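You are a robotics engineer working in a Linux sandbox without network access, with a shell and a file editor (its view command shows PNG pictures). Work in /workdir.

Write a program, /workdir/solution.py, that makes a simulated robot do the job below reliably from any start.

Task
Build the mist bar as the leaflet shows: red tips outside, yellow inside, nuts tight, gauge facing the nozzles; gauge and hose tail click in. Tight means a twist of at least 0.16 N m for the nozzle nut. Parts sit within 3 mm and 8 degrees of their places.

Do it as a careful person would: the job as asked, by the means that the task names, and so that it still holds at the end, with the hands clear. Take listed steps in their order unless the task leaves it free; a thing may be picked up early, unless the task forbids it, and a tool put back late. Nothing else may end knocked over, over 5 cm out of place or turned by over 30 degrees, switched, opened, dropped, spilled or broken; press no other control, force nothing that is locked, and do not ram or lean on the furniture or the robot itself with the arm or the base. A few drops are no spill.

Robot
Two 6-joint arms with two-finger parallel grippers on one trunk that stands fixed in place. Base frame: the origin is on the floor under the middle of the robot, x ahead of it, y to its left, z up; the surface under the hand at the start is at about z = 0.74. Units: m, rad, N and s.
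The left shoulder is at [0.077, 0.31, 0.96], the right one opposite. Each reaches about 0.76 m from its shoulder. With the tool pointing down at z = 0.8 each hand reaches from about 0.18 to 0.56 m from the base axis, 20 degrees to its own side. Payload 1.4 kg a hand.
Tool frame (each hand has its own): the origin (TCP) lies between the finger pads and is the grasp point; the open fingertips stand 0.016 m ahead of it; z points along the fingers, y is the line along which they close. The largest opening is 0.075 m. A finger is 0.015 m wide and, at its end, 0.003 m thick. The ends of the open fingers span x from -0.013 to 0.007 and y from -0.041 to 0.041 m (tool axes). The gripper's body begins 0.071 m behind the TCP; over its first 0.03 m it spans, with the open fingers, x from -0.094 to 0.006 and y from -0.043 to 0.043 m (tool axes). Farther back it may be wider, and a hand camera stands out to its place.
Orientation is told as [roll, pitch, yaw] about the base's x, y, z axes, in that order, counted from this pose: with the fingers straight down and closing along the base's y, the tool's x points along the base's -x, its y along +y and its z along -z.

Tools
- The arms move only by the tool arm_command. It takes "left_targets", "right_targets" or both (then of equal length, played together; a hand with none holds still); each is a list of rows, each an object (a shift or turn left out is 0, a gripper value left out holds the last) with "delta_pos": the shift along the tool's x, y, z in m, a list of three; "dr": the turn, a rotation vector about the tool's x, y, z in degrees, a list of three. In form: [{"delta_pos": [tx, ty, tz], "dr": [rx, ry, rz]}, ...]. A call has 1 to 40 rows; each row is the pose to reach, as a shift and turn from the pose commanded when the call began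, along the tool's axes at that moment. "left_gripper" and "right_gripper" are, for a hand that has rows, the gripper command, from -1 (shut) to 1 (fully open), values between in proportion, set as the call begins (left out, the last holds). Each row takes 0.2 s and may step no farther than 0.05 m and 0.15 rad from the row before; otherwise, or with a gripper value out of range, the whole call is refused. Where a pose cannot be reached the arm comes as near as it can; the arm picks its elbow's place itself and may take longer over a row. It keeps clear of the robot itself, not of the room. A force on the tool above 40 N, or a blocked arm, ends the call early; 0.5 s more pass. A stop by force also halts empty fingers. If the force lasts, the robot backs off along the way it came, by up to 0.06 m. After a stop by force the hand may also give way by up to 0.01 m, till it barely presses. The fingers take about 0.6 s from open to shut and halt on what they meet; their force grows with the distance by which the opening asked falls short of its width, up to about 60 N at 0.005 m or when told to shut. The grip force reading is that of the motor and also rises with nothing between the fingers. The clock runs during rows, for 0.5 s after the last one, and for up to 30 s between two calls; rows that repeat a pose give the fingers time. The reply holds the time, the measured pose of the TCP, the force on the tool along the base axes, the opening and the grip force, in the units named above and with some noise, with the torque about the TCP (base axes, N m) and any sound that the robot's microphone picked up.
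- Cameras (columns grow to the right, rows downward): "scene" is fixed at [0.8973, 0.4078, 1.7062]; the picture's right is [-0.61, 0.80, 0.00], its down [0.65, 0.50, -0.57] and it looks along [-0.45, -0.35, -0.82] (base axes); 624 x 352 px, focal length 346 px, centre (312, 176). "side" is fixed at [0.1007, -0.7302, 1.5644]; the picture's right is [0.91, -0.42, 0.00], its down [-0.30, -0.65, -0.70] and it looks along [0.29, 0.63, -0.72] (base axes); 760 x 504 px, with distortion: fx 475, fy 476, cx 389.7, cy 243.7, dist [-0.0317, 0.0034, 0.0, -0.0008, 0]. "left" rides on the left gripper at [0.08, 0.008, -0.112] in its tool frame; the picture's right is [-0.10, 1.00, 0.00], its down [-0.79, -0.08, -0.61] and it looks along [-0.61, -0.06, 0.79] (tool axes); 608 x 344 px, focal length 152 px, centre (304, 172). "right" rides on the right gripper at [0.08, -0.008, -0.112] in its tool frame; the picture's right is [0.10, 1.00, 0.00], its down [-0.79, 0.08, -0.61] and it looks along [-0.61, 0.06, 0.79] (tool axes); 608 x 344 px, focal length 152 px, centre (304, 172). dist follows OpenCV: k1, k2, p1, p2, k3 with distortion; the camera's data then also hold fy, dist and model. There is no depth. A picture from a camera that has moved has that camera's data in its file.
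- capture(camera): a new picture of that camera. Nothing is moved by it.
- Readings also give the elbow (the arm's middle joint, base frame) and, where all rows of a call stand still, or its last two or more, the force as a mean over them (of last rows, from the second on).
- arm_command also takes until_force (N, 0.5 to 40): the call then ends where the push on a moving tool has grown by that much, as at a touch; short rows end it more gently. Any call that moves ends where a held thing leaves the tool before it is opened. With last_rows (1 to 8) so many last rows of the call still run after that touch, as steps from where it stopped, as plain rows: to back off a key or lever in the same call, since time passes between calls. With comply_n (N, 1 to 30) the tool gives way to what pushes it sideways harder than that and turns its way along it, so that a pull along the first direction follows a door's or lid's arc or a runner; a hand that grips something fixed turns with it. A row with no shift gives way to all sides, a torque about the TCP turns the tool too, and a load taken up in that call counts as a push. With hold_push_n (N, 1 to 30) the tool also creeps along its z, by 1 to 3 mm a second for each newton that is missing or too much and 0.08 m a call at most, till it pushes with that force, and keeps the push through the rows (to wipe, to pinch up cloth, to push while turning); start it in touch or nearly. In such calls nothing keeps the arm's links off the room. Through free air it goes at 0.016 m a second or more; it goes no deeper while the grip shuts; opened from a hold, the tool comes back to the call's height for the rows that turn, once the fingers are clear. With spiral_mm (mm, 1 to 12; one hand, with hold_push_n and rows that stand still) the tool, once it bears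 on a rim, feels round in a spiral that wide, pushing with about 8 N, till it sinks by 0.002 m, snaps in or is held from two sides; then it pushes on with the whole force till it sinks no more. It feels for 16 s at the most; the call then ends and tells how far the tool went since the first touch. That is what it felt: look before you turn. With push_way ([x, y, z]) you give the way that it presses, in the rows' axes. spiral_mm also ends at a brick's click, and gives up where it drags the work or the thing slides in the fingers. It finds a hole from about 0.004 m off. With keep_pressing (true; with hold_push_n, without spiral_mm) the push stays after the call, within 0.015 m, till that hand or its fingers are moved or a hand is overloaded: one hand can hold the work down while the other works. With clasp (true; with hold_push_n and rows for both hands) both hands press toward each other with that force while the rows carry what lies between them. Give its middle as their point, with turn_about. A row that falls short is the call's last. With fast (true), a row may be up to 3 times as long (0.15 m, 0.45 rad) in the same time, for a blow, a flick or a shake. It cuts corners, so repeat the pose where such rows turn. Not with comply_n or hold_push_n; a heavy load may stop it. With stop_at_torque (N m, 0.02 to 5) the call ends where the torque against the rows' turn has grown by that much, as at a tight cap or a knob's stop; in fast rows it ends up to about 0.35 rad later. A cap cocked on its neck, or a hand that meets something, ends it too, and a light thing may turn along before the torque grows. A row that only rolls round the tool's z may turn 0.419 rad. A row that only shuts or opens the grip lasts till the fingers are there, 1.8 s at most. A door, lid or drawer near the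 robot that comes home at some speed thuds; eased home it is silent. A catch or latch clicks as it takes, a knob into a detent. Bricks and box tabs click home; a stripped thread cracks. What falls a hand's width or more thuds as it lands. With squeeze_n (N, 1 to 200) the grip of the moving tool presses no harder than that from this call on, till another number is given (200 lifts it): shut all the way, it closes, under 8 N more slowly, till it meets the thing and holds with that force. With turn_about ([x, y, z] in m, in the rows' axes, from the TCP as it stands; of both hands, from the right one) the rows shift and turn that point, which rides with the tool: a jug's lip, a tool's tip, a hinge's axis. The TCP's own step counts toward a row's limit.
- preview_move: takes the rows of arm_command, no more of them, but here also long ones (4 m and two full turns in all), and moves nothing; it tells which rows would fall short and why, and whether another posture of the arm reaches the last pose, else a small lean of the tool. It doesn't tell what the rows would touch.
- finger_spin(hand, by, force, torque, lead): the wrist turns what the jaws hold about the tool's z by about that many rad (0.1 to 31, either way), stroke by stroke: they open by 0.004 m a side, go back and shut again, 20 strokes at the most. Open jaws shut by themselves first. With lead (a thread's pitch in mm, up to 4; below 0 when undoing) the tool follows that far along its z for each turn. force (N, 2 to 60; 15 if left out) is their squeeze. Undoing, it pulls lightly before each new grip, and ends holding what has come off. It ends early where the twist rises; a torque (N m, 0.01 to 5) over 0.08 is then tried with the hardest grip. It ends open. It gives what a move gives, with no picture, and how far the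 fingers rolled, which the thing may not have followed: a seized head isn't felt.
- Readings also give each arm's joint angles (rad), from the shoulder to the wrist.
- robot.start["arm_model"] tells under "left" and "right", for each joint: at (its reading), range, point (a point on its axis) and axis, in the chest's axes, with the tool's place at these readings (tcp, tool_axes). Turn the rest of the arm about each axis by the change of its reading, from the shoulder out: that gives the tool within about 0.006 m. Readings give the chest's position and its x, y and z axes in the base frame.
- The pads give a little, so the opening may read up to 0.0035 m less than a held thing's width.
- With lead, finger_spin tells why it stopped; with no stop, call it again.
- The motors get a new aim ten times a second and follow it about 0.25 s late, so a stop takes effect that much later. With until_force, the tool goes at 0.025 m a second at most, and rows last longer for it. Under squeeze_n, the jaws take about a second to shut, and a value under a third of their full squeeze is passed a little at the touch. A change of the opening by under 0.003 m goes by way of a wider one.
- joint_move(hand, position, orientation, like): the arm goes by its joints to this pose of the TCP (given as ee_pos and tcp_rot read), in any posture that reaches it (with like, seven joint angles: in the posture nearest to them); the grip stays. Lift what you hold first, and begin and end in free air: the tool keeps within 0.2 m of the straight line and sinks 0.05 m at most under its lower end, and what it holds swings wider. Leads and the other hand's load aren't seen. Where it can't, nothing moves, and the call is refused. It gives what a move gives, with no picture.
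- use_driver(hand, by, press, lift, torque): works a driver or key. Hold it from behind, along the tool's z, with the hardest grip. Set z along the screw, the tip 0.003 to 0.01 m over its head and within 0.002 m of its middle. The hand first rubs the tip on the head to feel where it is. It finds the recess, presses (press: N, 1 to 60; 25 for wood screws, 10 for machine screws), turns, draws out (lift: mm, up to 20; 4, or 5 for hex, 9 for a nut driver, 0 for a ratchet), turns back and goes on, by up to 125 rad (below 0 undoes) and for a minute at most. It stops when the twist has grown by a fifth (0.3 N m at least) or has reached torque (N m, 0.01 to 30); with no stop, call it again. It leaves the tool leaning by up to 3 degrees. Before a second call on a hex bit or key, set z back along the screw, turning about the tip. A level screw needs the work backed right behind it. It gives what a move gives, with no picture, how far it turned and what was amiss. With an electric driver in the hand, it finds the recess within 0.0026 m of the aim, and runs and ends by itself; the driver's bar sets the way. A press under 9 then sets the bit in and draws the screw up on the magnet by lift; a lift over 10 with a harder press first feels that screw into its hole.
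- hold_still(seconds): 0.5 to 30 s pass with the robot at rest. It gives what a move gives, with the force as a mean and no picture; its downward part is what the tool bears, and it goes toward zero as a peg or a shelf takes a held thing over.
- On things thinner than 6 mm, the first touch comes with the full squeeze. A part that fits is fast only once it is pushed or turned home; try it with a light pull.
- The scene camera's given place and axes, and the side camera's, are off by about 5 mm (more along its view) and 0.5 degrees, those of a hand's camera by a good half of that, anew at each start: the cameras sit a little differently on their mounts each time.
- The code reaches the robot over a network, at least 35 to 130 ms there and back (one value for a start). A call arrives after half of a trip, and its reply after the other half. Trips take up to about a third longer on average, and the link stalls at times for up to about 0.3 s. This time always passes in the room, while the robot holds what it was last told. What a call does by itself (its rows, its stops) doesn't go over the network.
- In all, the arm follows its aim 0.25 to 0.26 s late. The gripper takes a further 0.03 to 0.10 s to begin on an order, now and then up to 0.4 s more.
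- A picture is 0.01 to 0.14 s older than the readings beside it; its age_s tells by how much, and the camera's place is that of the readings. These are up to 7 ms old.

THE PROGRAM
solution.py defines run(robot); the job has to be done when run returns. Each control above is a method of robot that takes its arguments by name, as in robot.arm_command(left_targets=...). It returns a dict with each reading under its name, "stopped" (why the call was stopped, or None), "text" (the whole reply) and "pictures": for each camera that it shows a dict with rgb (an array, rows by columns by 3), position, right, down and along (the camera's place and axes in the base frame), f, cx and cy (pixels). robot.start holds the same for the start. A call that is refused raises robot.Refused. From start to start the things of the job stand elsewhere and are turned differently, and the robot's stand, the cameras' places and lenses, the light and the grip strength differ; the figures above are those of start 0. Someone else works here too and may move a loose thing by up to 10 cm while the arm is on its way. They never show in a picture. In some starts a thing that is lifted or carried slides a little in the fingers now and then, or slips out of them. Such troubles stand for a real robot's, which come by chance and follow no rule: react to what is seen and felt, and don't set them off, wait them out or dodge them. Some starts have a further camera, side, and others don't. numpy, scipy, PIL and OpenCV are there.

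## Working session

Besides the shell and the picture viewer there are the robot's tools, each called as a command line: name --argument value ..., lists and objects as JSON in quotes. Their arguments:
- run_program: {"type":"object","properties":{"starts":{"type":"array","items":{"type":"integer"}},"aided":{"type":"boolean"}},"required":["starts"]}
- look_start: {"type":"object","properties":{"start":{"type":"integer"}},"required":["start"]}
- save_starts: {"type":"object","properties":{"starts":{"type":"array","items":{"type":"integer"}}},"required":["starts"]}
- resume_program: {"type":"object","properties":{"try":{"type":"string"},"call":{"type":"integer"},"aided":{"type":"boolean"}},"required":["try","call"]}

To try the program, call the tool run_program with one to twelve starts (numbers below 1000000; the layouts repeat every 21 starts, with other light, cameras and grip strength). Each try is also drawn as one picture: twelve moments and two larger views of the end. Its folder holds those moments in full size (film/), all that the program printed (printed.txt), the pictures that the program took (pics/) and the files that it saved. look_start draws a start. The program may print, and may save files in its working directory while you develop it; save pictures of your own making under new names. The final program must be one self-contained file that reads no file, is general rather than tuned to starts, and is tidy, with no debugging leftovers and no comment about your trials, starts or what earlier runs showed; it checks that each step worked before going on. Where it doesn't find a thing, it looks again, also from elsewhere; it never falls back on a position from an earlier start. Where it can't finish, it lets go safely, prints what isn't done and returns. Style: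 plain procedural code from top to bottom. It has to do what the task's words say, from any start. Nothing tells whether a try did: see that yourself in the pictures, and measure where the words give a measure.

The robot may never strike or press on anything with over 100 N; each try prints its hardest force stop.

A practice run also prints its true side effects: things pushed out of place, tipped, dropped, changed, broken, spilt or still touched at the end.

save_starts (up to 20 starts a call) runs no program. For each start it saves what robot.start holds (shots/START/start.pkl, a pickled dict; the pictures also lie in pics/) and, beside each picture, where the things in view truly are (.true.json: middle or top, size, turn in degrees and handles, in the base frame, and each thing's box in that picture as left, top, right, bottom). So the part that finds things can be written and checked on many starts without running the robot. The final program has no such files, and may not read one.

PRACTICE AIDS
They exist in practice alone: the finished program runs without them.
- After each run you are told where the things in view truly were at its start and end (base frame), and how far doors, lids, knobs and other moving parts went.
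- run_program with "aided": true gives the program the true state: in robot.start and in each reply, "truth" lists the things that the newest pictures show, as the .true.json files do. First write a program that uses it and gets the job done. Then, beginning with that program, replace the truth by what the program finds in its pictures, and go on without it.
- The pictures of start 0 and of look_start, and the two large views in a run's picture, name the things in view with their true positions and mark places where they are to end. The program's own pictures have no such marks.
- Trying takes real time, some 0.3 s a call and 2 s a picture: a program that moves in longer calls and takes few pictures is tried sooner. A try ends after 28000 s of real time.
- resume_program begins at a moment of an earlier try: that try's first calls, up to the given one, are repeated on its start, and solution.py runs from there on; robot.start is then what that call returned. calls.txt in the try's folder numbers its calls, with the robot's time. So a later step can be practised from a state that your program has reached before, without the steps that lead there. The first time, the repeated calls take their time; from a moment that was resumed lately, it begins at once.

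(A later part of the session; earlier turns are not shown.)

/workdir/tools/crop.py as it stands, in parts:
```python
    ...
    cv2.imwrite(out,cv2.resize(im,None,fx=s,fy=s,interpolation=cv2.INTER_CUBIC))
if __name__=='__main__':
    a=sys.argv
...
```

View /workdir/v/a.png

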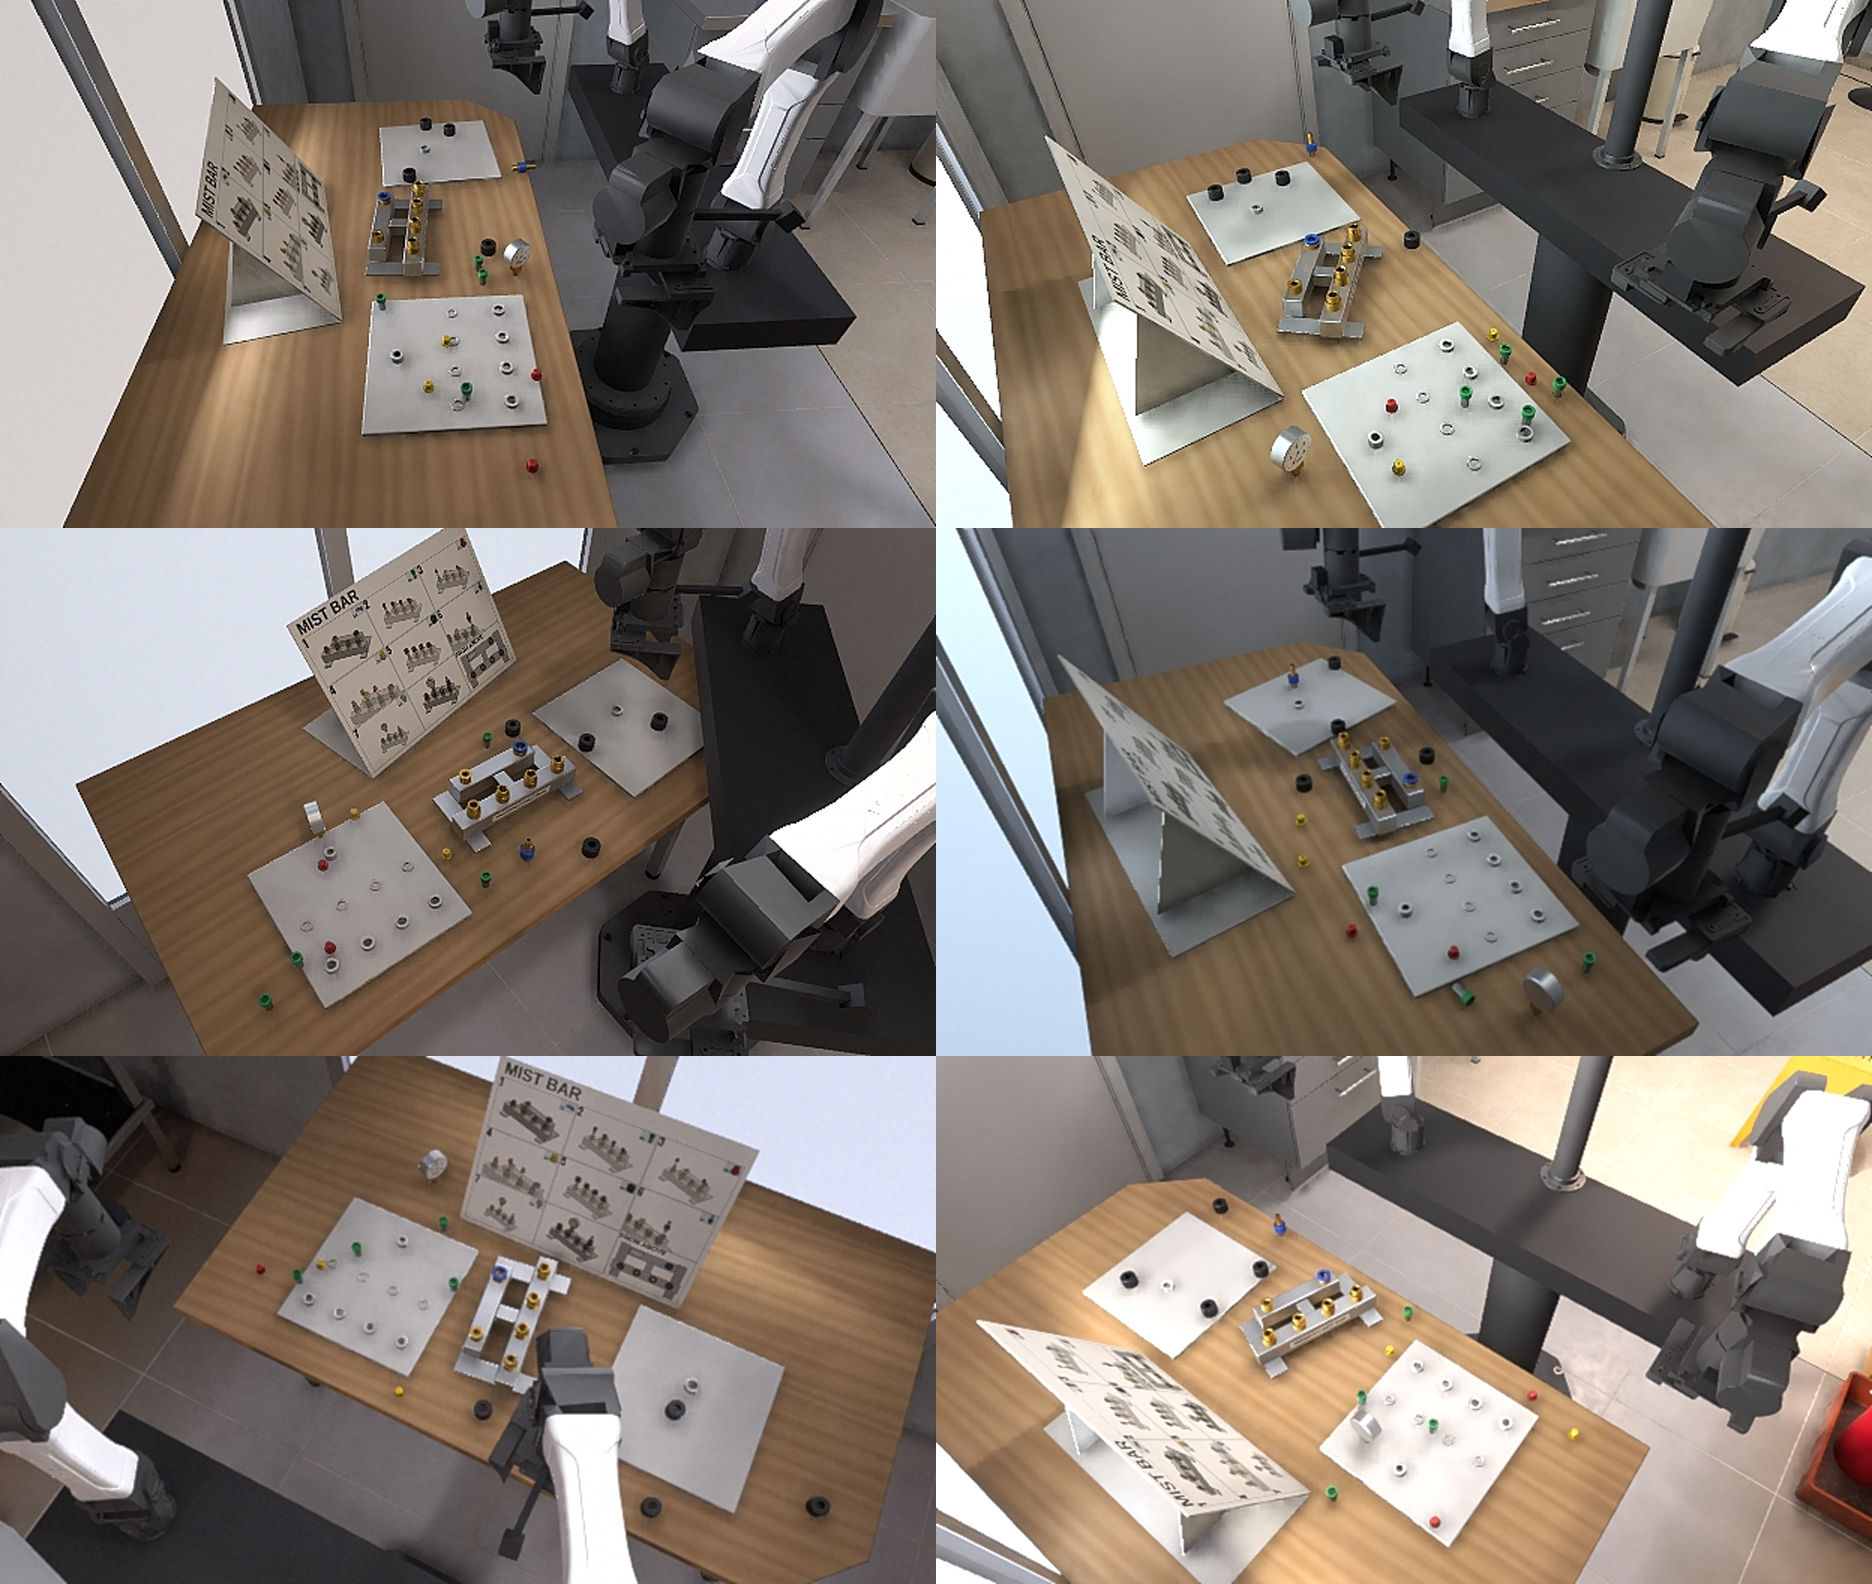

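```bash
cd /workdir; cat > solution.py <<'E'
import numpy as np, time, pickle, os
from scipy.spatial.transform import Rotation as Rot
R0=np.diag([-1.,1,-1])
def pose(r,h):
    return np.array(r[h+'_ee_pos']), Rot.from_euler('xyz',r[h+'_tcp_rot']).as_matrix()@R0
def run(robot):
    r=robot.start
    print(os.getcwd())
    print([k for k in r]); print(r.get('truth')[:2])
    log=[]
    cmd={h:pose(r,h) for h in('left','right')}
    def go(h,p,rpy,grip=None,**kw):
        p0,Ra=cmd[h]; Rb=Rot.from_euler('xyz',rpy).as_matrix()@R0
        d=Ra.T@(np.array(p)-p0); w=Rot.from_matrix(Ra.T@Rb).as_rotvec()
        n=int(max(np.linalg.norm(d)/0.03,np.linalg.norm(w)/0.1))+1
        rows=[dict(delta_pos=(d*i/n).tolist(),dr=np.degrees(w*i/n).tolist()) for i in range(1,n+1)]
        a={h+'_targets':rows}
        if grip is not None: a[h+'_gripper']=grip
        t=time.time(); r=robot.arm_command(**a,**kw); cmd[h]=(np.array(p),Rb)
        print(h,p,rpy,'->',r[h+'_ee_pos'],r[h+'_tcp_rot'],r[h+'_ft_force'],r['stopped'],list(r.get('pictures',{})),round(time.time()-t,2),r['clock'])
        return r
    def cap(h):
        t=time.time(); r=robot.capture(camera=h); print('cap',round(time.time()-t,2),[k for k in r]); log.append(r); return r
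    r=go('right',[0.42,-0.05,0.95],[0,0,0]); print(r['text']); print([k for k in r])
    r=cap('right'); print(r['text'])
    go('right',[0.6,0.0,0.97],[0,-0.3,0]);cap('right')
    go('right',[0.62,0.0,1.0],[0,-1.2,0]);cap('right')
    go('right',[0.5,0.0,0.9],[0,0,0]);cap('right')
    go('right',[0.5,0.0,0.85],[0,0,0]);cap('right')
    go('right',[0.56,0.0,0.85],[0,0,0]);cap('right')
    go('right',[0.56,0.0,0.85],[0,0,0],-1);cap('right')
    go('right',[0.56,0.0,0.85],[0,0,0],-0.5);cap('right')
    go('right',[0.40,-0.2,0.85],[0,0,0],1);cap('right')
    go('right',[0.364,-0.11,0.79],[0,0,0],1);cap('right')
    print(robot.preview_move(right_targets=[dict(delta_pos=[-0.4,0,-0.05])]))
    pickle.dump(log,open('log.pkl','wb'))
E
```

```text
(no output)
```

run_program --starts '[0]' --aided true

```text
start 0: the program ran to its end; ended at 17 s after 21 calls; force stops 0; side effects: none; picture: runs/003_start0/film.png
truly, at the start (base frame, m): mist bar manifold middle [0.515, -0.003, 0.775], turned -89.0 degrees; nozzle strainer middle [0.389, 0.36, 0.763], turned 25.0 degrees; red spray tip middle [0.577, 0.3, 0.757], turned 30.0 degrees; nozzle strainer middle [0.445, 0.447, 0.755], turned -31.0 degrees; yellow spray tip middle [0.685, 0.311, 0.749], turned 150.0 degrees; nozzle strainer middle [0.644, 0.028, 0.755], turned 170.0 degrees; yellow spray tip middle [0.383, 0.085, 0.749], turned -127.0 degrees; nozzle strainer middle [0.647, -0.08, 0.755], turned 105.0 degrees; red spray tip middle [0.351, 0.352, 0.749], turned -7.0 degrees; nozzle nut middle [0.443, -0.507, 0.751], turned -22.0 degrees; nozzle nut middle [0.364, -0.11, 0.751], turned -134.0 degrees; nozzle nut middle [0.454, -0.357, 0.759], turned -179.0 degrees; nozzle nut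 middle [0.517, -0.158, 0.756], turned -148.0 degrees; pressure gauge middle [0.631, 0.211, 0.787], turned -133.0 degrees; hose tail middle [0.344, -0.245, 0.768], turned 63.0 degrees; white fittings board middle [0.507, -0.295, 0.749], turned -90.0 degrees
truly, at the end (base frame, m): mist bar manifold middle [0.515, -0.003, 0.775], turned -89.0 degrees; nozzle strainer middle [0.389, 0.36, 0.763], turned 25.0 degrees; red spray tip middle [0.577, 0.3, 0.757], turned 30.0 degrees; nozzle strainer middle [0.445, 0.447, 0.755], turned -31.0 degrees; yellow spray tip middle [0.685, 0.311, 0.749], turned 150.0 degrees; nozzle strainer middle [0.644, 0.028, 0.755], turned 170.0 degrees; yellow spray tip middle [0.383, 0.085, 0.749], turned -127.0 degrees; nozzle strainer middle [0.647, -0.08, 0.755], turned 105.0 degrees; red spray tip middle [0.351, 0.352, 0.749], turned -7.0 degrees; nozzle nut middle [0.443, -0.507, 0.751], turned -22.0 degrees; nozzle nut middle [0.364, -0.11, 0.751], turned -134.0 degrees; nozzle nut middle [0.454, -0.357, 0.759], turned -179.0 degrees; nozzle nut middle [0.517, -0.158, 0.756], turned -148.0 degrees; pressure gauge middle [0.631, 0.211, 0.787], turned -133.0 degrees; hose tail middle [0.344, -0.245, 0.768], turned 63.0 degrees; white fittings board middle [0.507, -0.295, 0.749], turned -90.0 degrees
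 0.0 rad; no clear posture reaches the last pose from here; it does with the tool turned by [0.0, -0.524, 0.0] rad about the base axes)', 'truth': [{'name': 'mist bar manifold', 'centre': [0.515, -0.003, 0.775], 'size': [0.24, 0.134, 0.07], 'yaw': -89.0, 'tilt': 0, 'foot_top_z': [0.74, 0.81]}, {'name': 'nozzle strainer', 'centre': [0.389, 0.36, 0.763], 'size': [0.017, 0.017, 0.031], 'yaw': 25.0, 'tilt': 0, 'foot_top_z': [0.748, 0.779]}, {'name': 'red spray tip', 'centre': [0.577, 0.3, 0.757], 'size': [0.017, 0.017, 0.018], 'yaw': 30.0, 'tilt': 0, 'foot_top_z': [0.748, 0.766]}, {'name': 'nozzle strainer', 'centre': [0.445, 0.447, 0.755], 'size': [0.017, 0.017, 0.031], 'yaw': -31.0, 'tilt': 0, 'foot_top_z': [0.74, 0.771]}, {'name': 'yellow spray tip', 'centre': [0.685, 0.311, 0.749], 'size': [0.017, 0.017, 0.018], 'yaw': 150.0, 'tilt': 0, 'foot_top_z': [0.74, 0.758]}, {'name': 'nozzle strainer', 'centre': [0.644, 0.028, 0.755], 'size': [0.017, 0.017, 0.031], 'yaw': 170.0, 'tilt': 0, 'foot_top_z': [0.74, 0.771]}, {'name': 'yellow spray tip', 'centre': [0.383, 0.085, 0.749], 'size': [0.017, 0.017, 0.018], 'yaw': -127.0, 'tilt': 0, 'foot_top_z': [0.74, 0.758]}, {'name': 'nozzle strainer', 'centre': [0.647, -0.08, 0.755], 'size': [0.017, 0.017, 0.031], 'yaw': 105.0, 'tilt': 0, 'foot_top_z': [0.74, 0.771]}, {'name': 'red spray tip', 'centre': [0.351, 0.352, 0.749], 'size': [0.017, 0.017, 0.018], 'yaw': -7.0, 'tilt': 0, 'foot_top_z': [0.74, 0.758]}, {'name': 'nozzle nut', 'centre': [0.443, -0.507, 0.751], 'size': [0.029, 0.028, 0.022], 'yaw': -22.0, 'tilt': 0, 'foot_top_z': [0.74, 0.762]}, {'name': 'nozzle nut', 'centre': [0.364, -0.11, 0.751], 'size': [0.029, 0.028, 0.022], 'yaw': -134.0, 'tilt': 0, 'foot_top_z': [0.74, 0.762]}, {'name': 'nozzle nut', 'centre': [0.454, -0.357,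 0.759], 'size': [0.029, 0.028, 0.022], 'yaw': -179.0, 'tilt': 0, 'foot_top_z': [0.748, 0.77]}, {'name': 'nozzle nut', 'centre': [0.517, -0.158, 0.756], 'size': [0.029, 0.028, 0.022], 'yaw': -148.0, 'tilt': 27, 'foot_top_z': [0.737, 0.775]}, {'name': 'pressure gauge', 'centre': [0.631, 0.211, 0.787], 'size': [0.05, 0.022, 0.079], 'yaw': -133.0, 'tilt': 0, 'foot_top_z': [0.748, 0.827]}, {'name': 'hose tail', 'centre': [0.344, -0.245, 0.768], 'size': [0.024, 0.024, 0.056], 'yaw': 63.0, 'tilt': 0, 'foot_top_z': [0.74, 0.796]}, {'name': 'white fittings board', 'centre': [0.507, -0.295, 0.749], 'size': [0.256, 0.266, 0.018], 'yaw': -90.0, 'tilt': 0, 'foot_top_z': [0.74, 0.758]}], 'pictures': {}}
```

```bash
cd /workdir/runs/003_start0; ls . pics film; cut -c1-700 printed.txt | grep -v "^cap" | head -60; grep ^cap printed.txt | cut -c1-300| head -2; head -5 calls.txt | cut -c1-300
```

```text
.:
calls.txt
film
film.png
log.pkl
pics
printed.txt
solution.py

film:
00_0s.png
01_0s.png
02_5s.png
03_5s.png
04_5s.png
05_11s.png
06_11s.png
07_16s.png
08_16s.png
09_16s.png
10_17s.png
11_17s.png

pics:
000_left.json
000_left.png
000_right.json
000_right.png
000_scene.json
000_scene.png
000_side.json
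000_side.png
002_right.json
002_right.png
004_right.json
004_right.png
007_right.json
007_right.png
009_right.json
009_right.png
011_right.json
011_right.png
014_right.json
014_right.png
016_right.json
016_right.png
018_right.json
018_right.png
020_right.json
020_right.png
023_right.json
023_right.png
/workdir/runs/003_start0
['stopped', 'text', 'clock', 'left_ee_pos', 'left_tcp_rot', 'left_ft_force', 'left_torque', 'left_finger_gap', 'left_finger_force', 'left_joint angles', 'left_elbow', 'right_ee_pos', 'right_tcp_rot', 'right_ft_force', 'right_torque', 'right_finger_gap', 'right_finger_force', 'right_joint angles', 'right_elbow', 'chest position', 'chest axes', 'truth', 'pictures', 'arm_model']
[{'name': 'mist bar manifold', 'centre': [0.515, -0.003, 0.775], 'size': [0.24, 0.134, 0.07], 'yaw': -89.0, 'tilt': 0, 'foot_top_z': [0.74, 0.81]}, {'name': 'nozzle strainer', 'centre': [0.389, 0.36, 0.763], 'size': [0.017, 0.017, 0.031], 'yaw': 25.0, 'tilt': 0, 'foot_top_z': [0.748, 0.779]}]
right [0.42, -0.05, 0.95] [0, 0, 0] -> [0.4147, -0.0583, 0.9518] [0.021, -0.023, 0.002] [-6.0, -2.9, -2.9] None [] 1.49 1.8
clock: 1.8
left_ee_pos: [0.2734, 0.4552, 0.9758]
left_tcp_rot: [0.014, -0.002, 0.005]
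left_ft_force: [-0.4, 0.3, -1.2]
left_torque: [-0.04, -0.01, -0.01]
left_finger_gap: 0.075
left_finger_force: 0.1
left_joint angles: [-0.538, 0.099, 0.0, 1.737, 1.297, 1.581, -0.532]
left_elbow: [0.1002, 0.324, 1.2229]
right_ee_pos: [0.4147, -0.0583, 0.9518]
right_tcp_rot: [0.021, -0.023, 0.002]
right_ft_force: [-6.0, -2.9, -2.9]
right_torque: [0.03, -0.1, 0.04]
right_finger_gap: 0.075
right_finger_force: 0.0
right_joint angles: [0.543, 0.815, 0.0, 0.787, 1.508, 1.566, 0.543]
right_elbow: [0.2422, -0.1898, 1.141]
right hand out of reach, approached as far as the arm can: row 6 (row 6: joint 4 at its end (1 is at the shoulder); short by 0.011 m and 0.0 rad)
right joints allow a turn about the tool's z of: [1.396, -0.175]
chest position: [0.0001, -0.0, 0.96]
chest axes: [[1.0, 0.0, 0.0], [0.0, 1.0, 0.0], [0.0, 0.0, 1.0]]
['stopped', 'text', 'clock', 'left_ee_pos', 'left_tcp_rot', 'left_ft_force', 'left_torque', 'left_finger_gap', 'left_finger_force', 'left_joint angles', 'left_elbow', 'right_ee_pos', 'right_tcp_rot', 'right_ft_force', 'right_torque', 'right_finger_gap', 'right_finger_force', 'right_joint angles', 'right_elbow', 'right hand out of reach, approached as far as the arm can', "right joints allow a turn about the tool's z of", 'chest position', 'chest axes', 'truth', 'pictures']
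taken
right [0.6, 0.0, 0.97] [0, -0.3, 0] -> [0.4242, -0.0535, 0.9513] [0.033, -0.048, 0.0] [-4.4, -3.1, -1.5] None [] 0.66 2.6
right [0.62, 0.0, 1.0] [0, -1.2, 0] -> [0.4467, -0.0553, 0.967] [0.014, -0.908, -0.016] [2.2, 1.6, 0.7] None [] 2.1 5.1
right [0.5, 0.0, 0.9] [0, 0, 0] -> [0.3008, -0.0542, 0.9089] [0.009, 0.26, 0.005] [-4.3, -3.6, -0.7] None [] 3.32 8.2
right [0.5, 0.0, 0.85] [0, 0, 0] -> [0.2919, -0.0571, 0.865] [0.014, 0.258, 0.009] [3.2, 0.8, 1.3] None [] 0.73 9.2
right [0.56, 0.0, 0.85] [0, 0, 0] -> [0.3448, -0.0527, 0.8461] [0.021, 0.267, 0.007] [-4.6, -2.7, 0.4] None [] 1.11 10.6
right [0.56, 0.0, 0.85] [0, 0, 0] -> [0.346, -0.0534, 0.8453] [0.016, 0.269, 0.004] [-3.4, -2.4, 0.2] None [] 1.09 11.9
right [0.56, 0.0, 0.85] [0, 0, 0] -> [0.3461, -0.0535, 0.8454] [0.016, 0.269, 0.004] [-1.9, -0.1, -0.3] None [] 1.26 13.0
right [0.4, -0.2, 0.85] [0, 0, 0] -> [0.1912, -0.2522, 0.8798] [0.012, 0.285, 0.002] [2.5, 1.6, 0.2] None [] 3.58 15.4
right [0.364, -0.11, 0.79] [0, 0, 0] -> [0.1768, -0.2282, 0.868] [0.004, 0.279, 0.0] [1.6, -0.3, -0.1] None [] 1.19 16.5
{'stopped': None, 'text': 'right hand would fall short: row 1 (row 1: joint 4 at its end (1 is at the shoulder); short by 0.109 m and 0.0 rad; no clear posture reaches the last pose from here; it does with the tool turned by [0.0, -0.524, 0.0] rad about the base axes)', 'right hand would fall short': 'row 1 (row 1: joint 4 at its end (1 is at the shoulder); short by 0.109 m and 0.0 rad; no clear posture reaches the last pose from here; it does with the tool turned by [0.0, -0.524, 0.0] rad about the base axes)', 'truth': [{'name': 'mist bar manifold', 'centre': [0.515, -0.003, 0.775], 'size': [0.24, 0.134, 0.07], 'yaw': -89.0, 'tilt': 0, 'foot_top_z': [0.74, 0.81]}, {'name': 'nozzle strainer
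cap 0.88 ['stopped', 'text', 'taken', 'truth', 'pictures']
cap 0.76 ['stopped', 'text', 'taken', 'truth', 'pictures']
1 1.8 s arm_command
2 1.9 s capture
3 2.6 s arm_command
4 2.7 s capture
5 5.1 s arm_command
```

```bash
cd /workdir; python3 - <<'E'
import pickle,numpy as np
from scipy.spatial.transform import Rotation as Rot
np.set_printoptions(precision=4,suppress=True,linewidth=150)
for s in (0,9):
  d=pickle.load(open(f'shots/{s}/start.pkl','rb'))
  for h in('left','right'):
    m=d['arm_model'][h]; at=np.array(m['at']);P=np.array(m['point']);A=np.array(m['axis']);t=np.array(m['tcp']);R=np.array(m['tool_axes'])
    q=np.array([0,0,0,np.pi/2,0,np.pi/2,0])
    R=R.T.copy()
    for i in (0,1,3,4,5,6):
        M=Rot.from_rotvec(A[i]/np.linalg.norm(A[i])*(q[i]-at[i])).as_matrix()
        P[i+1:]=(P[i+1:]-P[i])@M.T+P[i];A[i+1:]=A[i+1:]@M.T;t=M@(t-P[i])+P[i];R=M@R
    print(s,h);print(np.hstack([P,A])[[0,1,3,4,5,6]]);print(t,R.ravel())
E
```

```text
0 left
[[ 0.06    0.3    -0.0409  0.      0.     -1.    ]
 [ 0.08    0.3     0.     -0.      1.      0.    ]
 [ 0.08    0.3     0.264  -0.      1.      0.    ]
 [ 0.325   0.3     0.324  -0.      1.      0.    ]
 [ 0.399   0.3     0.3635  0.0001  0.      1.    ]
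 [ 0.4343  0.3     0.324  -1.     -0.      0.0001]]
[0.5654 0.3    0.28  ] [-0.0001 -0.      1.     -0.0001  1.      0.     -1.     -0.0001 -0.0001]
0 right
[[ 0.06   -0.3    -0.0409  0.      0.      1.    ]
 [ 0.08   -0.3    -0.      0.      1.      0.    ]
 [ 0.08   -0.2999  0.264   0.      1.     -0.    ]
 [ 0.325  -0.3     0.324   0.      1.     -0.    ]
 [ 0.399  -0.3     0.3635  0.0001 -0.     -1.    ]
 [ 0.4343 -0.3     0.324   1.     -0.0001  0.0001]]
[ 0.5653 -0.3     0.28  ] [ 0.0001  0.0001  1.      0.      1.     -0.0001 -1.     -0.0001  0.0001]
9 left
[[ 0.06    0.3    -0.0409  0.      0.     -1.    ]
 [ 0.08    0.2999  0.     -0.0001  1.      0.    ]
 [ 0.08    0.2999  0.264  -0.0001  1.      0.    ]
 [ 0.3251  0.3     0.324  -0.0001  1.      0.    ]
 [ 0.399   0.3     0.3635  0.0001  0.      1.    ]
 [ 0.4344  0.3     0.3239 -1.     -0.      0.0001]]
[0.5653 0.3    0.2799] [-0.0001 -0.      1.      0.0001  1.      0.     -1.      0.0002 -0.0001]
9 right
[[ 0.06   -0.3    -0.0409  0.      0.      1.    ]
 [ 0.08   -0.3     0.     -0.      1.      0.    ]
 [ 0.0801 -0.3     0.264  -0.      1.      0.    ]
 [ 0.325  -0.3     0.324  -0.      1.      0.    ]
 [ 0.399  -0.2999  0.3635  0.0001  0.     -1.    ]
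 [ 0.4343 -0.3     0.324   1.      0.      0.0001]]
[ 0.5654 -0.2999  0.28  ] [ 0.0001 -0.0001  1.     -0.0001  1.      0.     -1.     -0.      0.0001]
```

View /workdir/runs/003_start0/film.png

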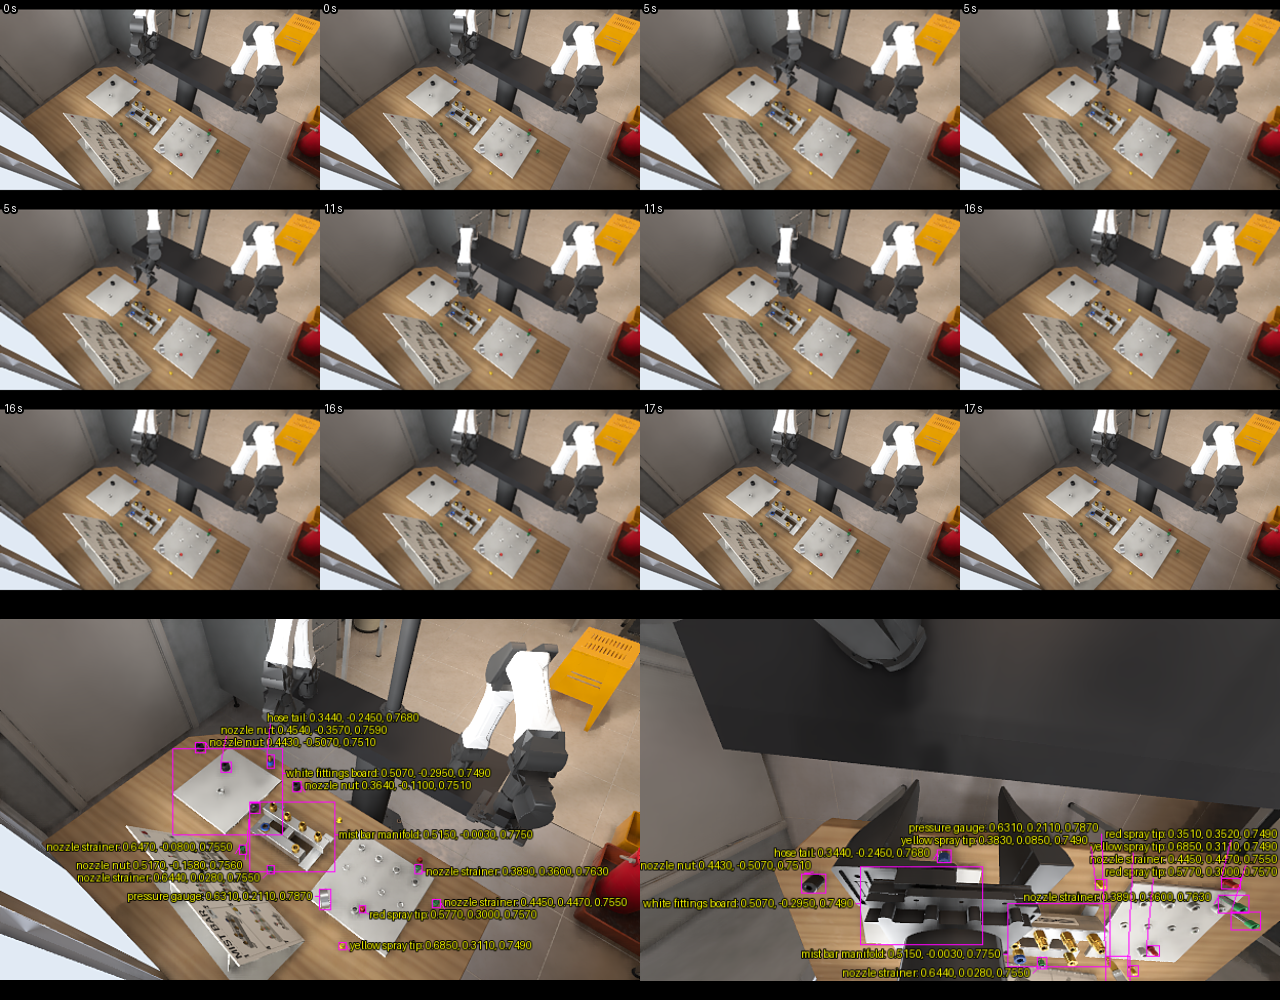

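```bash
mkdir -p /workdir/dev; cd /workdir; cat > dev/x0.py <<'E'
# exploration helpers
import numpy as np, time, pickle, os, cv2
from scipy.spatial.transform import Rotation as Rot
np.set_printoptions(precision=4,suppress=True,linewidth=170)
R0=np.diag([-1.,1,-1])
RZ=np.array([[0,0,1.],[0,1,0],[-1,0,0]])
LO=np.array([-2.583,-1.535,0.035,-1.535,-1.535,-2.059]);HI=np.array([2.583,2.059,3.054,1.535,1.535,2.059])
BASE={'left':np.array([.06,.3,.96]),'right':np.array([.06,-.3,.96])}
TIP=np.array([.044,0,.1664]); L1=.264; L2=np.hypot(.245,.06); A2=np.arctan2(.06,.245)
def rx(a): c,s=np.cos(a),np.sin(a); return np.array([[1,0,0],[0,c,-s],[0,s,c]])
def ry(a): c,s=np.cos(a),np.sin(a); return np.array([[c,0,s],[0,1,0],[-s,0,c]])
def rz(a): c,s=np.cos(a),np.sin(a); return np.array([[c,-s,0],[s,c,0],[0,0,1]])
def fk(h,q):
    A=rz(q[0]); p=BASE[h]+A@[.02,0,0]
    A=A@ry(q[1]); p=p+A@[0,0,L1]
    A=A@ry(q[2]-np.pi/2); p=p+A@[.245,0,.06]
    A=A@ry(q[3]); p=p+A@[.074,0,0]
    A=A@rz(-q[4])@rx(q[5])@RZ
    return p+A@TIP,A
def ik(h,p,R):
    w=p-R@TIP-BASE[h]; q1=np.arctan2(w[1],w[0])
    M=rz(-q1)@R@RZ.T
    pit=np.arctan2(-M[2,0],M[0,0]); q5=-np.arcsin(np.clip(M[1,0],-1,1)); q6=np.arctan2(-M[1,2],M[1,1])
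    r=np.hypot(w[0],w[1])-.02-.074*np.cos(pit); z=w[2]+.074*np.sin(pit)
    c=(r*r+z*z-L1*L1-L2*L2)/(2*L1*L2)
    if abs(c)>1: return None
    b=np.arccos(c); q2=np.arctan2(r,z)-np.arctan2(L2*np.sin(b),L1+L2*c); q3=b+A2
    q=np.array([q1,q2,q3,pit-q2-q3+np.pi/2,q5,q6])
    return q if np.all(q>LO)&np.all(q<HI) else None
def joints(r,h):
    a=np.array(r[h+'_joint angles'])[[0,1,3,4,5,6]]; a[4]-=np.pi/2
    return a*([-1,1,1,1,-1,-1] if h=='left' else 1)
def pose(r,h): return np.array(r[h+'_ee_pos']), Rot.from_euler('xyz',r[h+'_tcp_rot']).as_matrix()@R0
def ori(yaw,tilt,roll=0): return rz(np.radians(yaw))@ry(-np.radians(tilt))@rx(np.radians(roll))@R0
CAMP={'left':np.array([.08,.008,-.112]),'right':np.array([.08,-.008,-.112])}
class X:
    def __init__(s,robot):
        s.robot=robot; s.r=robot.start; s.log=[]; s.moves=[]
        s.cmd={h:pose(s.r,h) for h in BASE}
    def send(s,h,poses,grip=None,quiet=False,**kw):
        p0,Ra=s.cmd[h]
        for k in range(0,len(poses),40):
            p0,Ra=s.cmd[h]
            rows=[dict(delta_pos=(Ra.T@(p-p0)).tolist(),dr=np.degrees(Rot.from_matrix(Ra.T@R).as_rotvec()).tolist()) for p,R in poses[k:k+40]]
            a={h+'_targets':rows}
            if grip is not None: a[h+'_gripper']=grip
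            r=s.r=s.robot.arm_command(**a,**kw); s.cmd[h]=poses[k:k+40][-1]
            ex={k:v for k,v in r.items() if not k.startswith(('left_','right_','chest','text','truth','pictures','clock','stopped')) and 'allow a turn' not in k}
            s.moves.append((h,s.cmd[h],{k:v for k,v in r.items() if k not in('text','pictures')}))
            if not quiet or ex or r['stopped']:
                print(h[0],'%.1f'%r['clock'],s.cmd[h][0],'err',np.round((pose(r,h)[0]-s.cmd[h][0])*1e3,1),'F',r[h+'_ft_force'],'T',r[h+'_torque'],'gap',r[h+'_finger_gap'],r[h+'_finger_force'],r['stopped'] or '',ex or '')
            if r['stopped'] or any('out of reach' in k for k in ex):
                s.cmd[h]=pose(r,h); break
        return r
    def line(s,h,p,R=None,grip=None,step=.03,**kw):
        p0,Ra=s.cmd[h]; R=Ra if R is None else R; p=np.array(p,float)
        w=Rot.from_matrix(Ra.T@R).as_rotvec()
        n=int(max(np.linalg.norm(p-p0)/step,np.linalg.norm(w)/.1))+1
        P=[(p0+(p-p0)*i/n,Ra@Rot.from_rotvec(w*i/n).as_matrix()) for i in range(1,n+1)]
        if any(ik(h,*x) is None for x in P): print('UNREACHABLE line',p); return
        return s.send(h,P,grip,**kw)
    def goq(s,h,q,grip=None,**kw):
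        q0=ik(h,*s.cmd[h])
        if q0 is None: q0=joints(s.r,h)
        n=1
        while True:
            P=[fk(h,q0+(q-q0)*i/n) for i in range(n+1)]
            if all(np.linalg.norm(a[0]-b[0])<.04 and Rot.from_matrix(a[1].T@b[1]).magnitude()<.13 for a,b in zip(P,P[1:])): break
            n+=1
        return s.send(h,P[1:],grip,**kw)
    def go(s,h,p,R,grip=None,**kw):
        q=ik(h,np.array(p,float),R)
        if q is None: print('UNREACHABLE',h,p); return
        return s.goq(h,q,grip,**kw)
    def cam(s,h,c,R,grip=None,**kw): return s.go(h,np.array(c)-R@CAMP[h],R,grip,**kw)
    def cap(s,c,name=''):
        r=s.robot.capture(camera=c); p=r['pictures'][c]
        s.log.append(dict(name=name,cam=c,pic=p,read={k:v for k,v in s.r.items() if k not in('pictures','truth')},truth=r.get('truth')))
        cv2.imwrite(f'i{len(s.log)-1:02d}_{name}.png',p['rgb'][...,::-1]); return p
    def save(s): pickle.dump((s.log,s.moves),open('log.pkl','wb'))
    def true(s,name,near=None):
        T=[t for t in s.r['truth'] if name in t['name']]
        if near is not None: T=sorted(T,key=lambda t:np.linalg.norm(np.array(t['centre'])[:len(near)]-near))[:1]
        return [(t['centre'],t['yaw'],t['tilt']) for t in T]
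def az(h,p): return np.degrees(np.arctan2(p[1]-BASE[h][1],p[0]-BASE[h][0]))
E
cat > solution.py <<'E'
import sys; sys.path.insert(0,'/workdir/dev')
from x0 import *
def run(robot):
    x=X(robot)
    for h in BASE: print(fk(h,joints(x.r,h))[0]-pose(x.r,h)[0],ik(h,*pose(x.r,h))-joints(x.r,h))
    def side(h,p,name,d=.06,z=.775,tilt=58,back=True):
        a=az(h,p); u=np.array([np.cos(np.radians(a)),np.sin(np.radians(a))])
        c=np.array(p)-d*u
        x.cam(h,[*c,.90],ori(a,tilt),quiet=True)
        x.cam(h,[*(np.array(p)-.045*u),z+.035],ori(a,40),quiet=True); x.cap(h,name+'_hi')
        x.cam(h,[*c,z],ori(a,tilt)); x.cap(h,name)
        x.cam(h,[*c,.90],ori(a,tilt),quiet=True)
    side('right',[.443,-.507],'nut',tilt=65)
    side('right',[.344,-.245],'hose',z=.795,tilt=65)
    side('left',[.445,.447],'strainer',tilt=65,z=.78)
    side('left',[.577,.3],'red',tilt=65,z=.785)
    side('left',[.631,.211],'gauge',tilt=55,z=.86,d=.08)
    x.cam('left',[.55,.1,1.0],ori(-15,30));x.cap('left','leaf')
    x.cam('left',[.55,.05,1.02],ori(-5,70));x.cap('left','leaf')
    x.cam('left',[.63,.05,1.05],ori(0,75));x.cap('left','leaf')
    x.cam('left',[.45,.05,.95],ori(-10,65),quiet=True)
    x.cam('left',[.43,.05,.83],ori(0,65));x.cap('left','noz')
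    x.cam('left',[.44,.05,.86],ori(0,45));x.cap('left','noz')
    x.cam('left',[.50,.05,.86],ori(0,45));x.cap('left','port')
    x.go('left',[.3,.3,.95],ori(0,20),quiet=True)
    x.cam('right',[.45,-.07,.95],ori(0,45),quiet=True)
    x.cam('right',[.50,-.07,.86],ori(0,45));x.cap('right','blue')
    x.cam('right',[.39,-.03,.86],ori(0,60));x.cap('right','man')
    x.go('right',[.3,-.2,.95],ori(0,20),quiet=True)
    x.go('left',[.35,.12,.92],ori(0,0))
    x.cam('right',[.37,-.10,.95],ori(90,80));x.cap('right','grip')
    x.go('left',[.35,.12,.92],ori(-90,0));x.cap('right','grip')
    x.go('left',[.35,.12,.92],ori(-90,0),-.5);x.cap('right','grip');x.cap('left','half')
    x.go('left',[.35,.12,.92],ori(-90,0),-1);x.cap('right','grip');x.cap('left','shut')
    x.save()
E
```

```text
(no output)
```

run_program --starts '[0]' --aided true

```text
start 0: the program ran to its end; ended at 60 s after 58 calls; force stops 0; side effects: none; picture: runs/004_start0/film.png
truly, at the start (base frame, m): mist bar manifold middle [0.515, -0.003, 0.775], turned -89.0 degrees; nozzle strainer middle [0.389, 0.36, 0.763], turned 25.0 degrees; red spray tip middle [0.577, 0.3, 0.757], turned 30.0 degrees; nozzle strainer middle [0.445, 0.447, 0.755], turned -31.0 degrees; yellow spray tip middle [0.685, 0.311, 0.749], turned 150.0 degrees; nozzle strainer middle [0.644, 0.028, 0.755], turned 170.0 degrees; yellow spray tip middle [0.383, 0.085, 0.749], turned -127.0 degrees; nozzle strainer middle [0.647, -0.08, 0.755], turned 105.0 degrees; red spray tip middle [0.351, 0.352, 0.749], turned -7.0 degrees; nozzle nut middle [0.443, -0.507, 0.751], turned -22.0 degrees; nozzle nut middle [0.364, -0.11, 0.751], turned -134.0 degrees; nozzle nut middle [0.454, -0.357, 0.759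], turned -179.0 degrees; nozzle nut middle [0.517, -0.158, 0.756], turned -148.0 degrees; pressure gauge middle [0.631, 0.211, 0.787], turned -133.0 degrees; hose tail middle [0.344, -0.245, 0.768], turned 63.0 degrees; white fittings board middle [0.507, -0.295, 0.749], turned -90.0 degrees
truly, at the end (base frame, m): mist bar manifold middle [0.515, -0.003, 0.775], turned -89.0 degrees; nozzle strainer middle [0.389, 0.36, 0.763], turned 25.0 degrees; red spray tip middle [0.577, 0.3, 0.757], turned 30.0 degrees; nozzle strainer middle [0.445, 0.447, 0.755], turned -31.0 degrees; yellow spray tip middle [0.685, 0.311, 0.749], turned 150.0 degrees; nozzle strainer middle [0.644, 0.028, 0.755], turned 170.0 degrees; yellow spray tip middle [0.383, 0.085, 0.749], turned -127.0 degrees; nozzle strainer middle [0.647, -0.08, 0.755], turned 105.0 degrees; red spray tip middle [0.351, 0.352, 0.749], turned -7.0 degrees; nozzle nut middle [0.443, -0.507, 0.751], turned -22.0 degrees; nozzle nut middle [0.364, -0.11, 0.751], turned -134.0 degrees; nozzle nut middle [0.454, -0.357, 0.759], turned -179.0 degrees; nozzle nut middle [0.517, -0.158, 0.756], turned -148.0 degrees; pressure gauge middle [0.631, 0.211, 0.787], turned -133.0 degrees; hose tail middle [0.344, -0.245, 0.768], turned 63.0 degrees; white parts board middle [0.507, 0.285, 0.75], turned -90.0 degrees
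[-0.0004 -0.0001  0.0002] [ 0.0001  0.0021 -0.0014  0.0001  0.0009  0.0011]
[0.0001 0.0004 0.0002] [-0.0005 -0.0002  0.001   0.0002  0.0008 -0.0005]
r 6.4 [ 0.5131 -0.5358  0.8002] err [ 0.6  0.7 -6.3] F [1.2, -1.6, -0.6] T [0.06, 0.03, 0.03] gap 0.075 0.1  
r 13.3 [ 0.4164 -0.2228  0.8202] err [2.  1.  1.4] F [1.1, -0.4, 0.0] T [0.0, 0.06, 0.03] gap 0.075 0.1  
l 20.4 [0.5182 0.4664 0.8052] err [-2.6 -0.3 -6.8] F [2.2, 0.5, -2.5] T [0.01, 0.03, -0.01] gap 0.075 0.0  
l 26.7 [0.6523 0.292  0.8102] err [-0.1  0.6 -6.7] F [4.5, -0.7, -2.7] T [-0.01, 0.1, 0.01] gap 0.075 0.0  
UNREACHABLE left [0.717  0.1895 0.8606]
l 30.0 [0.6867 0.1942 0.8613] err [-1.3 -0.4 11.9] F [0.3, -1.1, 0.4] T [0.02, 0.07, -0.02] gap 0.075 0.1  
UNREACHABLE left [0.6689 0.0598 0.943 ]
l 32.9 [0.6814 0.0305 1.0569] err [ 1.8 -0.9 -0.8] F [-0.8, 0.9, 0.1] T [-0.04, -0.07, -0.05] gap 0.075 0.0  
UNREACHABLE left [0.7589 0.042  1.0983]
l 35.8 [0.5653 0.042  0.8552] err [2.7 1.5 4.8] F [-1.3, 2.9, 2.2] T [0.01, 0.02, -0.06] gap 0.075 0.1  
l 37.2 [0.5758 0.042  0.8374] err [-1.5  0.6  3.5] F [-1.6, 1.5, -0.2] T [-0.02, -0.01, -0.02] gap 0.075 0.1  
l 38.3 [0.6358 0.042  0.8374] err [-0.8 -0.4  8.1] F [-7.4, 4.2, 1.1] T [-0.04, -0.02, 0.06] gap 0.075 0.1  
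r 44.7 [ 0.6358 -0.062   0.8374] err [-3.7 -1.3  3.3] F [-5.8, -2.5, 0.5] T [-0.02, 0.05, -0.06] gap 0.075 0.0  
r 46.1 [ 0.527  -0.022   0.8733] err [ 1.9 -0.6 -7.4] F [2.5, 1.7, -1.8] T [-0.03, 0.02, 0.05] gap 0.075 0.1  
l 50.5 [0.35 0.12 0.92] err [-2.6  2.9  1.7] F [-2.9, 2.2, -0.9] T [0.0, -0.06, -0.03] gap 0.075 0.1  
r 54.3 [0.362  0.0242 1.0093] err [ 1.1 -2.   5. ] F [-1.8, -0.8, 1.2] T [-0.07, 0.03, -0.04] gap 0.075 0.0  
l 57.6 [0.35 0.12 0.92] err [ 9.  11.7 -1.8] F [7.9, 0.8, -1.3] T [-0.14, 0.9, 1.41] gap 0.075 0.0  {'left hand out of reach, approached as far as the arm can': 'row 13 (row 13: the arm would meet the other arm; short by 0.002 m and 0.07 rad)'}
l 58.9 [0.35 0.12 0.92] err [11.3 13.9 -1.3] F [6.4, 2.6, 0.5] T [-0.26, 0.61, 1.11] gap 0.0187 0.0  {'left hand out of reach, approached as far as the arm can': 'row 1 (row 1: the arm would meet the other arm; short by 0.008 m and 0.122 rad)'}
l 59.9 [0.35 0.12 0.92] err [11.4 14.1 -1.6] F [6.9, 0.7, -0.4] T [-0.02, 0.72, 1.08] gap 0.0088 59.9  {'left hand out of reach, approached as far as the arm can': 'row 1 (row 1: the arm would meet the other arm; short by 0.008 m and 0.105 rad)'}
```

```bash
cd /workdir; cat > tools/mont.py <<'E'
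import sys,cv2,numpy as np,glob
def mont(files,out,cols=2,box=None,s=1.,label=True):
    ims=[]
    for f in files:
        im=cv2.imread(f) if isinstance(f,str) else f
        if box: im=im[box[1]:box[3],box[0]:box[2]]
        im=cv2.resize(im,None,fx=s,fy=s,interpolation=cv2.INTER_CUBIC if s>=1 else cv2.INTER_AREA)
        if isinstance(f,str) and label: cv2.putText(im,f.split('/')[-1][:-4],(3,14),0,.5,(0,255,255),1)
        ims.append(im)
    H=max(i.shape[0] for i in ims);W=max(i.shape[1] for i in ims)
    ims=[cv2.copyMakeBorder(i,0,H-i.shape[0],0,W-i.shape[1],0) for i in ims]
    while len(ims)%cols: ims.append(ims[0]*0)
    cv2.imwrite(out,np.vstack([np.hstack(ims[i:i+cols]) for i in range(0,len(ims),cols)]))
if __name__=='__main__':
    # out cols scale box files...
    a=sys.argv; box=None if a[4]=='-' else list(map(int,a[4].split(',')))
    mont(a[5:],'/workdir/v/'+a[1]+'.png',int(a[2]),box,float(a[3]))
E
ls runs/004_start0; python3 tools/mont.py a 3 1 - runs/004_start0/i*.png
```

```text
calls.txt
film
film.png
i00_nut_hi.png
i01_nut.png
i02_hose_hi.png
i03_hose.png
i04_strainer_hi.png
i05_strainer.png
i06_red_hi.png
i07_red.png
i08_gauge_hi.png
i09_gauge.png
i10_leaf.png
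i11_leaf.png
i12_leaf.png
i13_noz.png
i14_noz.png
i15_port.png
i16_blue.png
i17_man.png
i18_grip.png
i19_grip.png
i20_grip.png
i21_half.png
i22_grip.png
i23_shut.png
log.pkl
pics
printed.txt
solution.py
```

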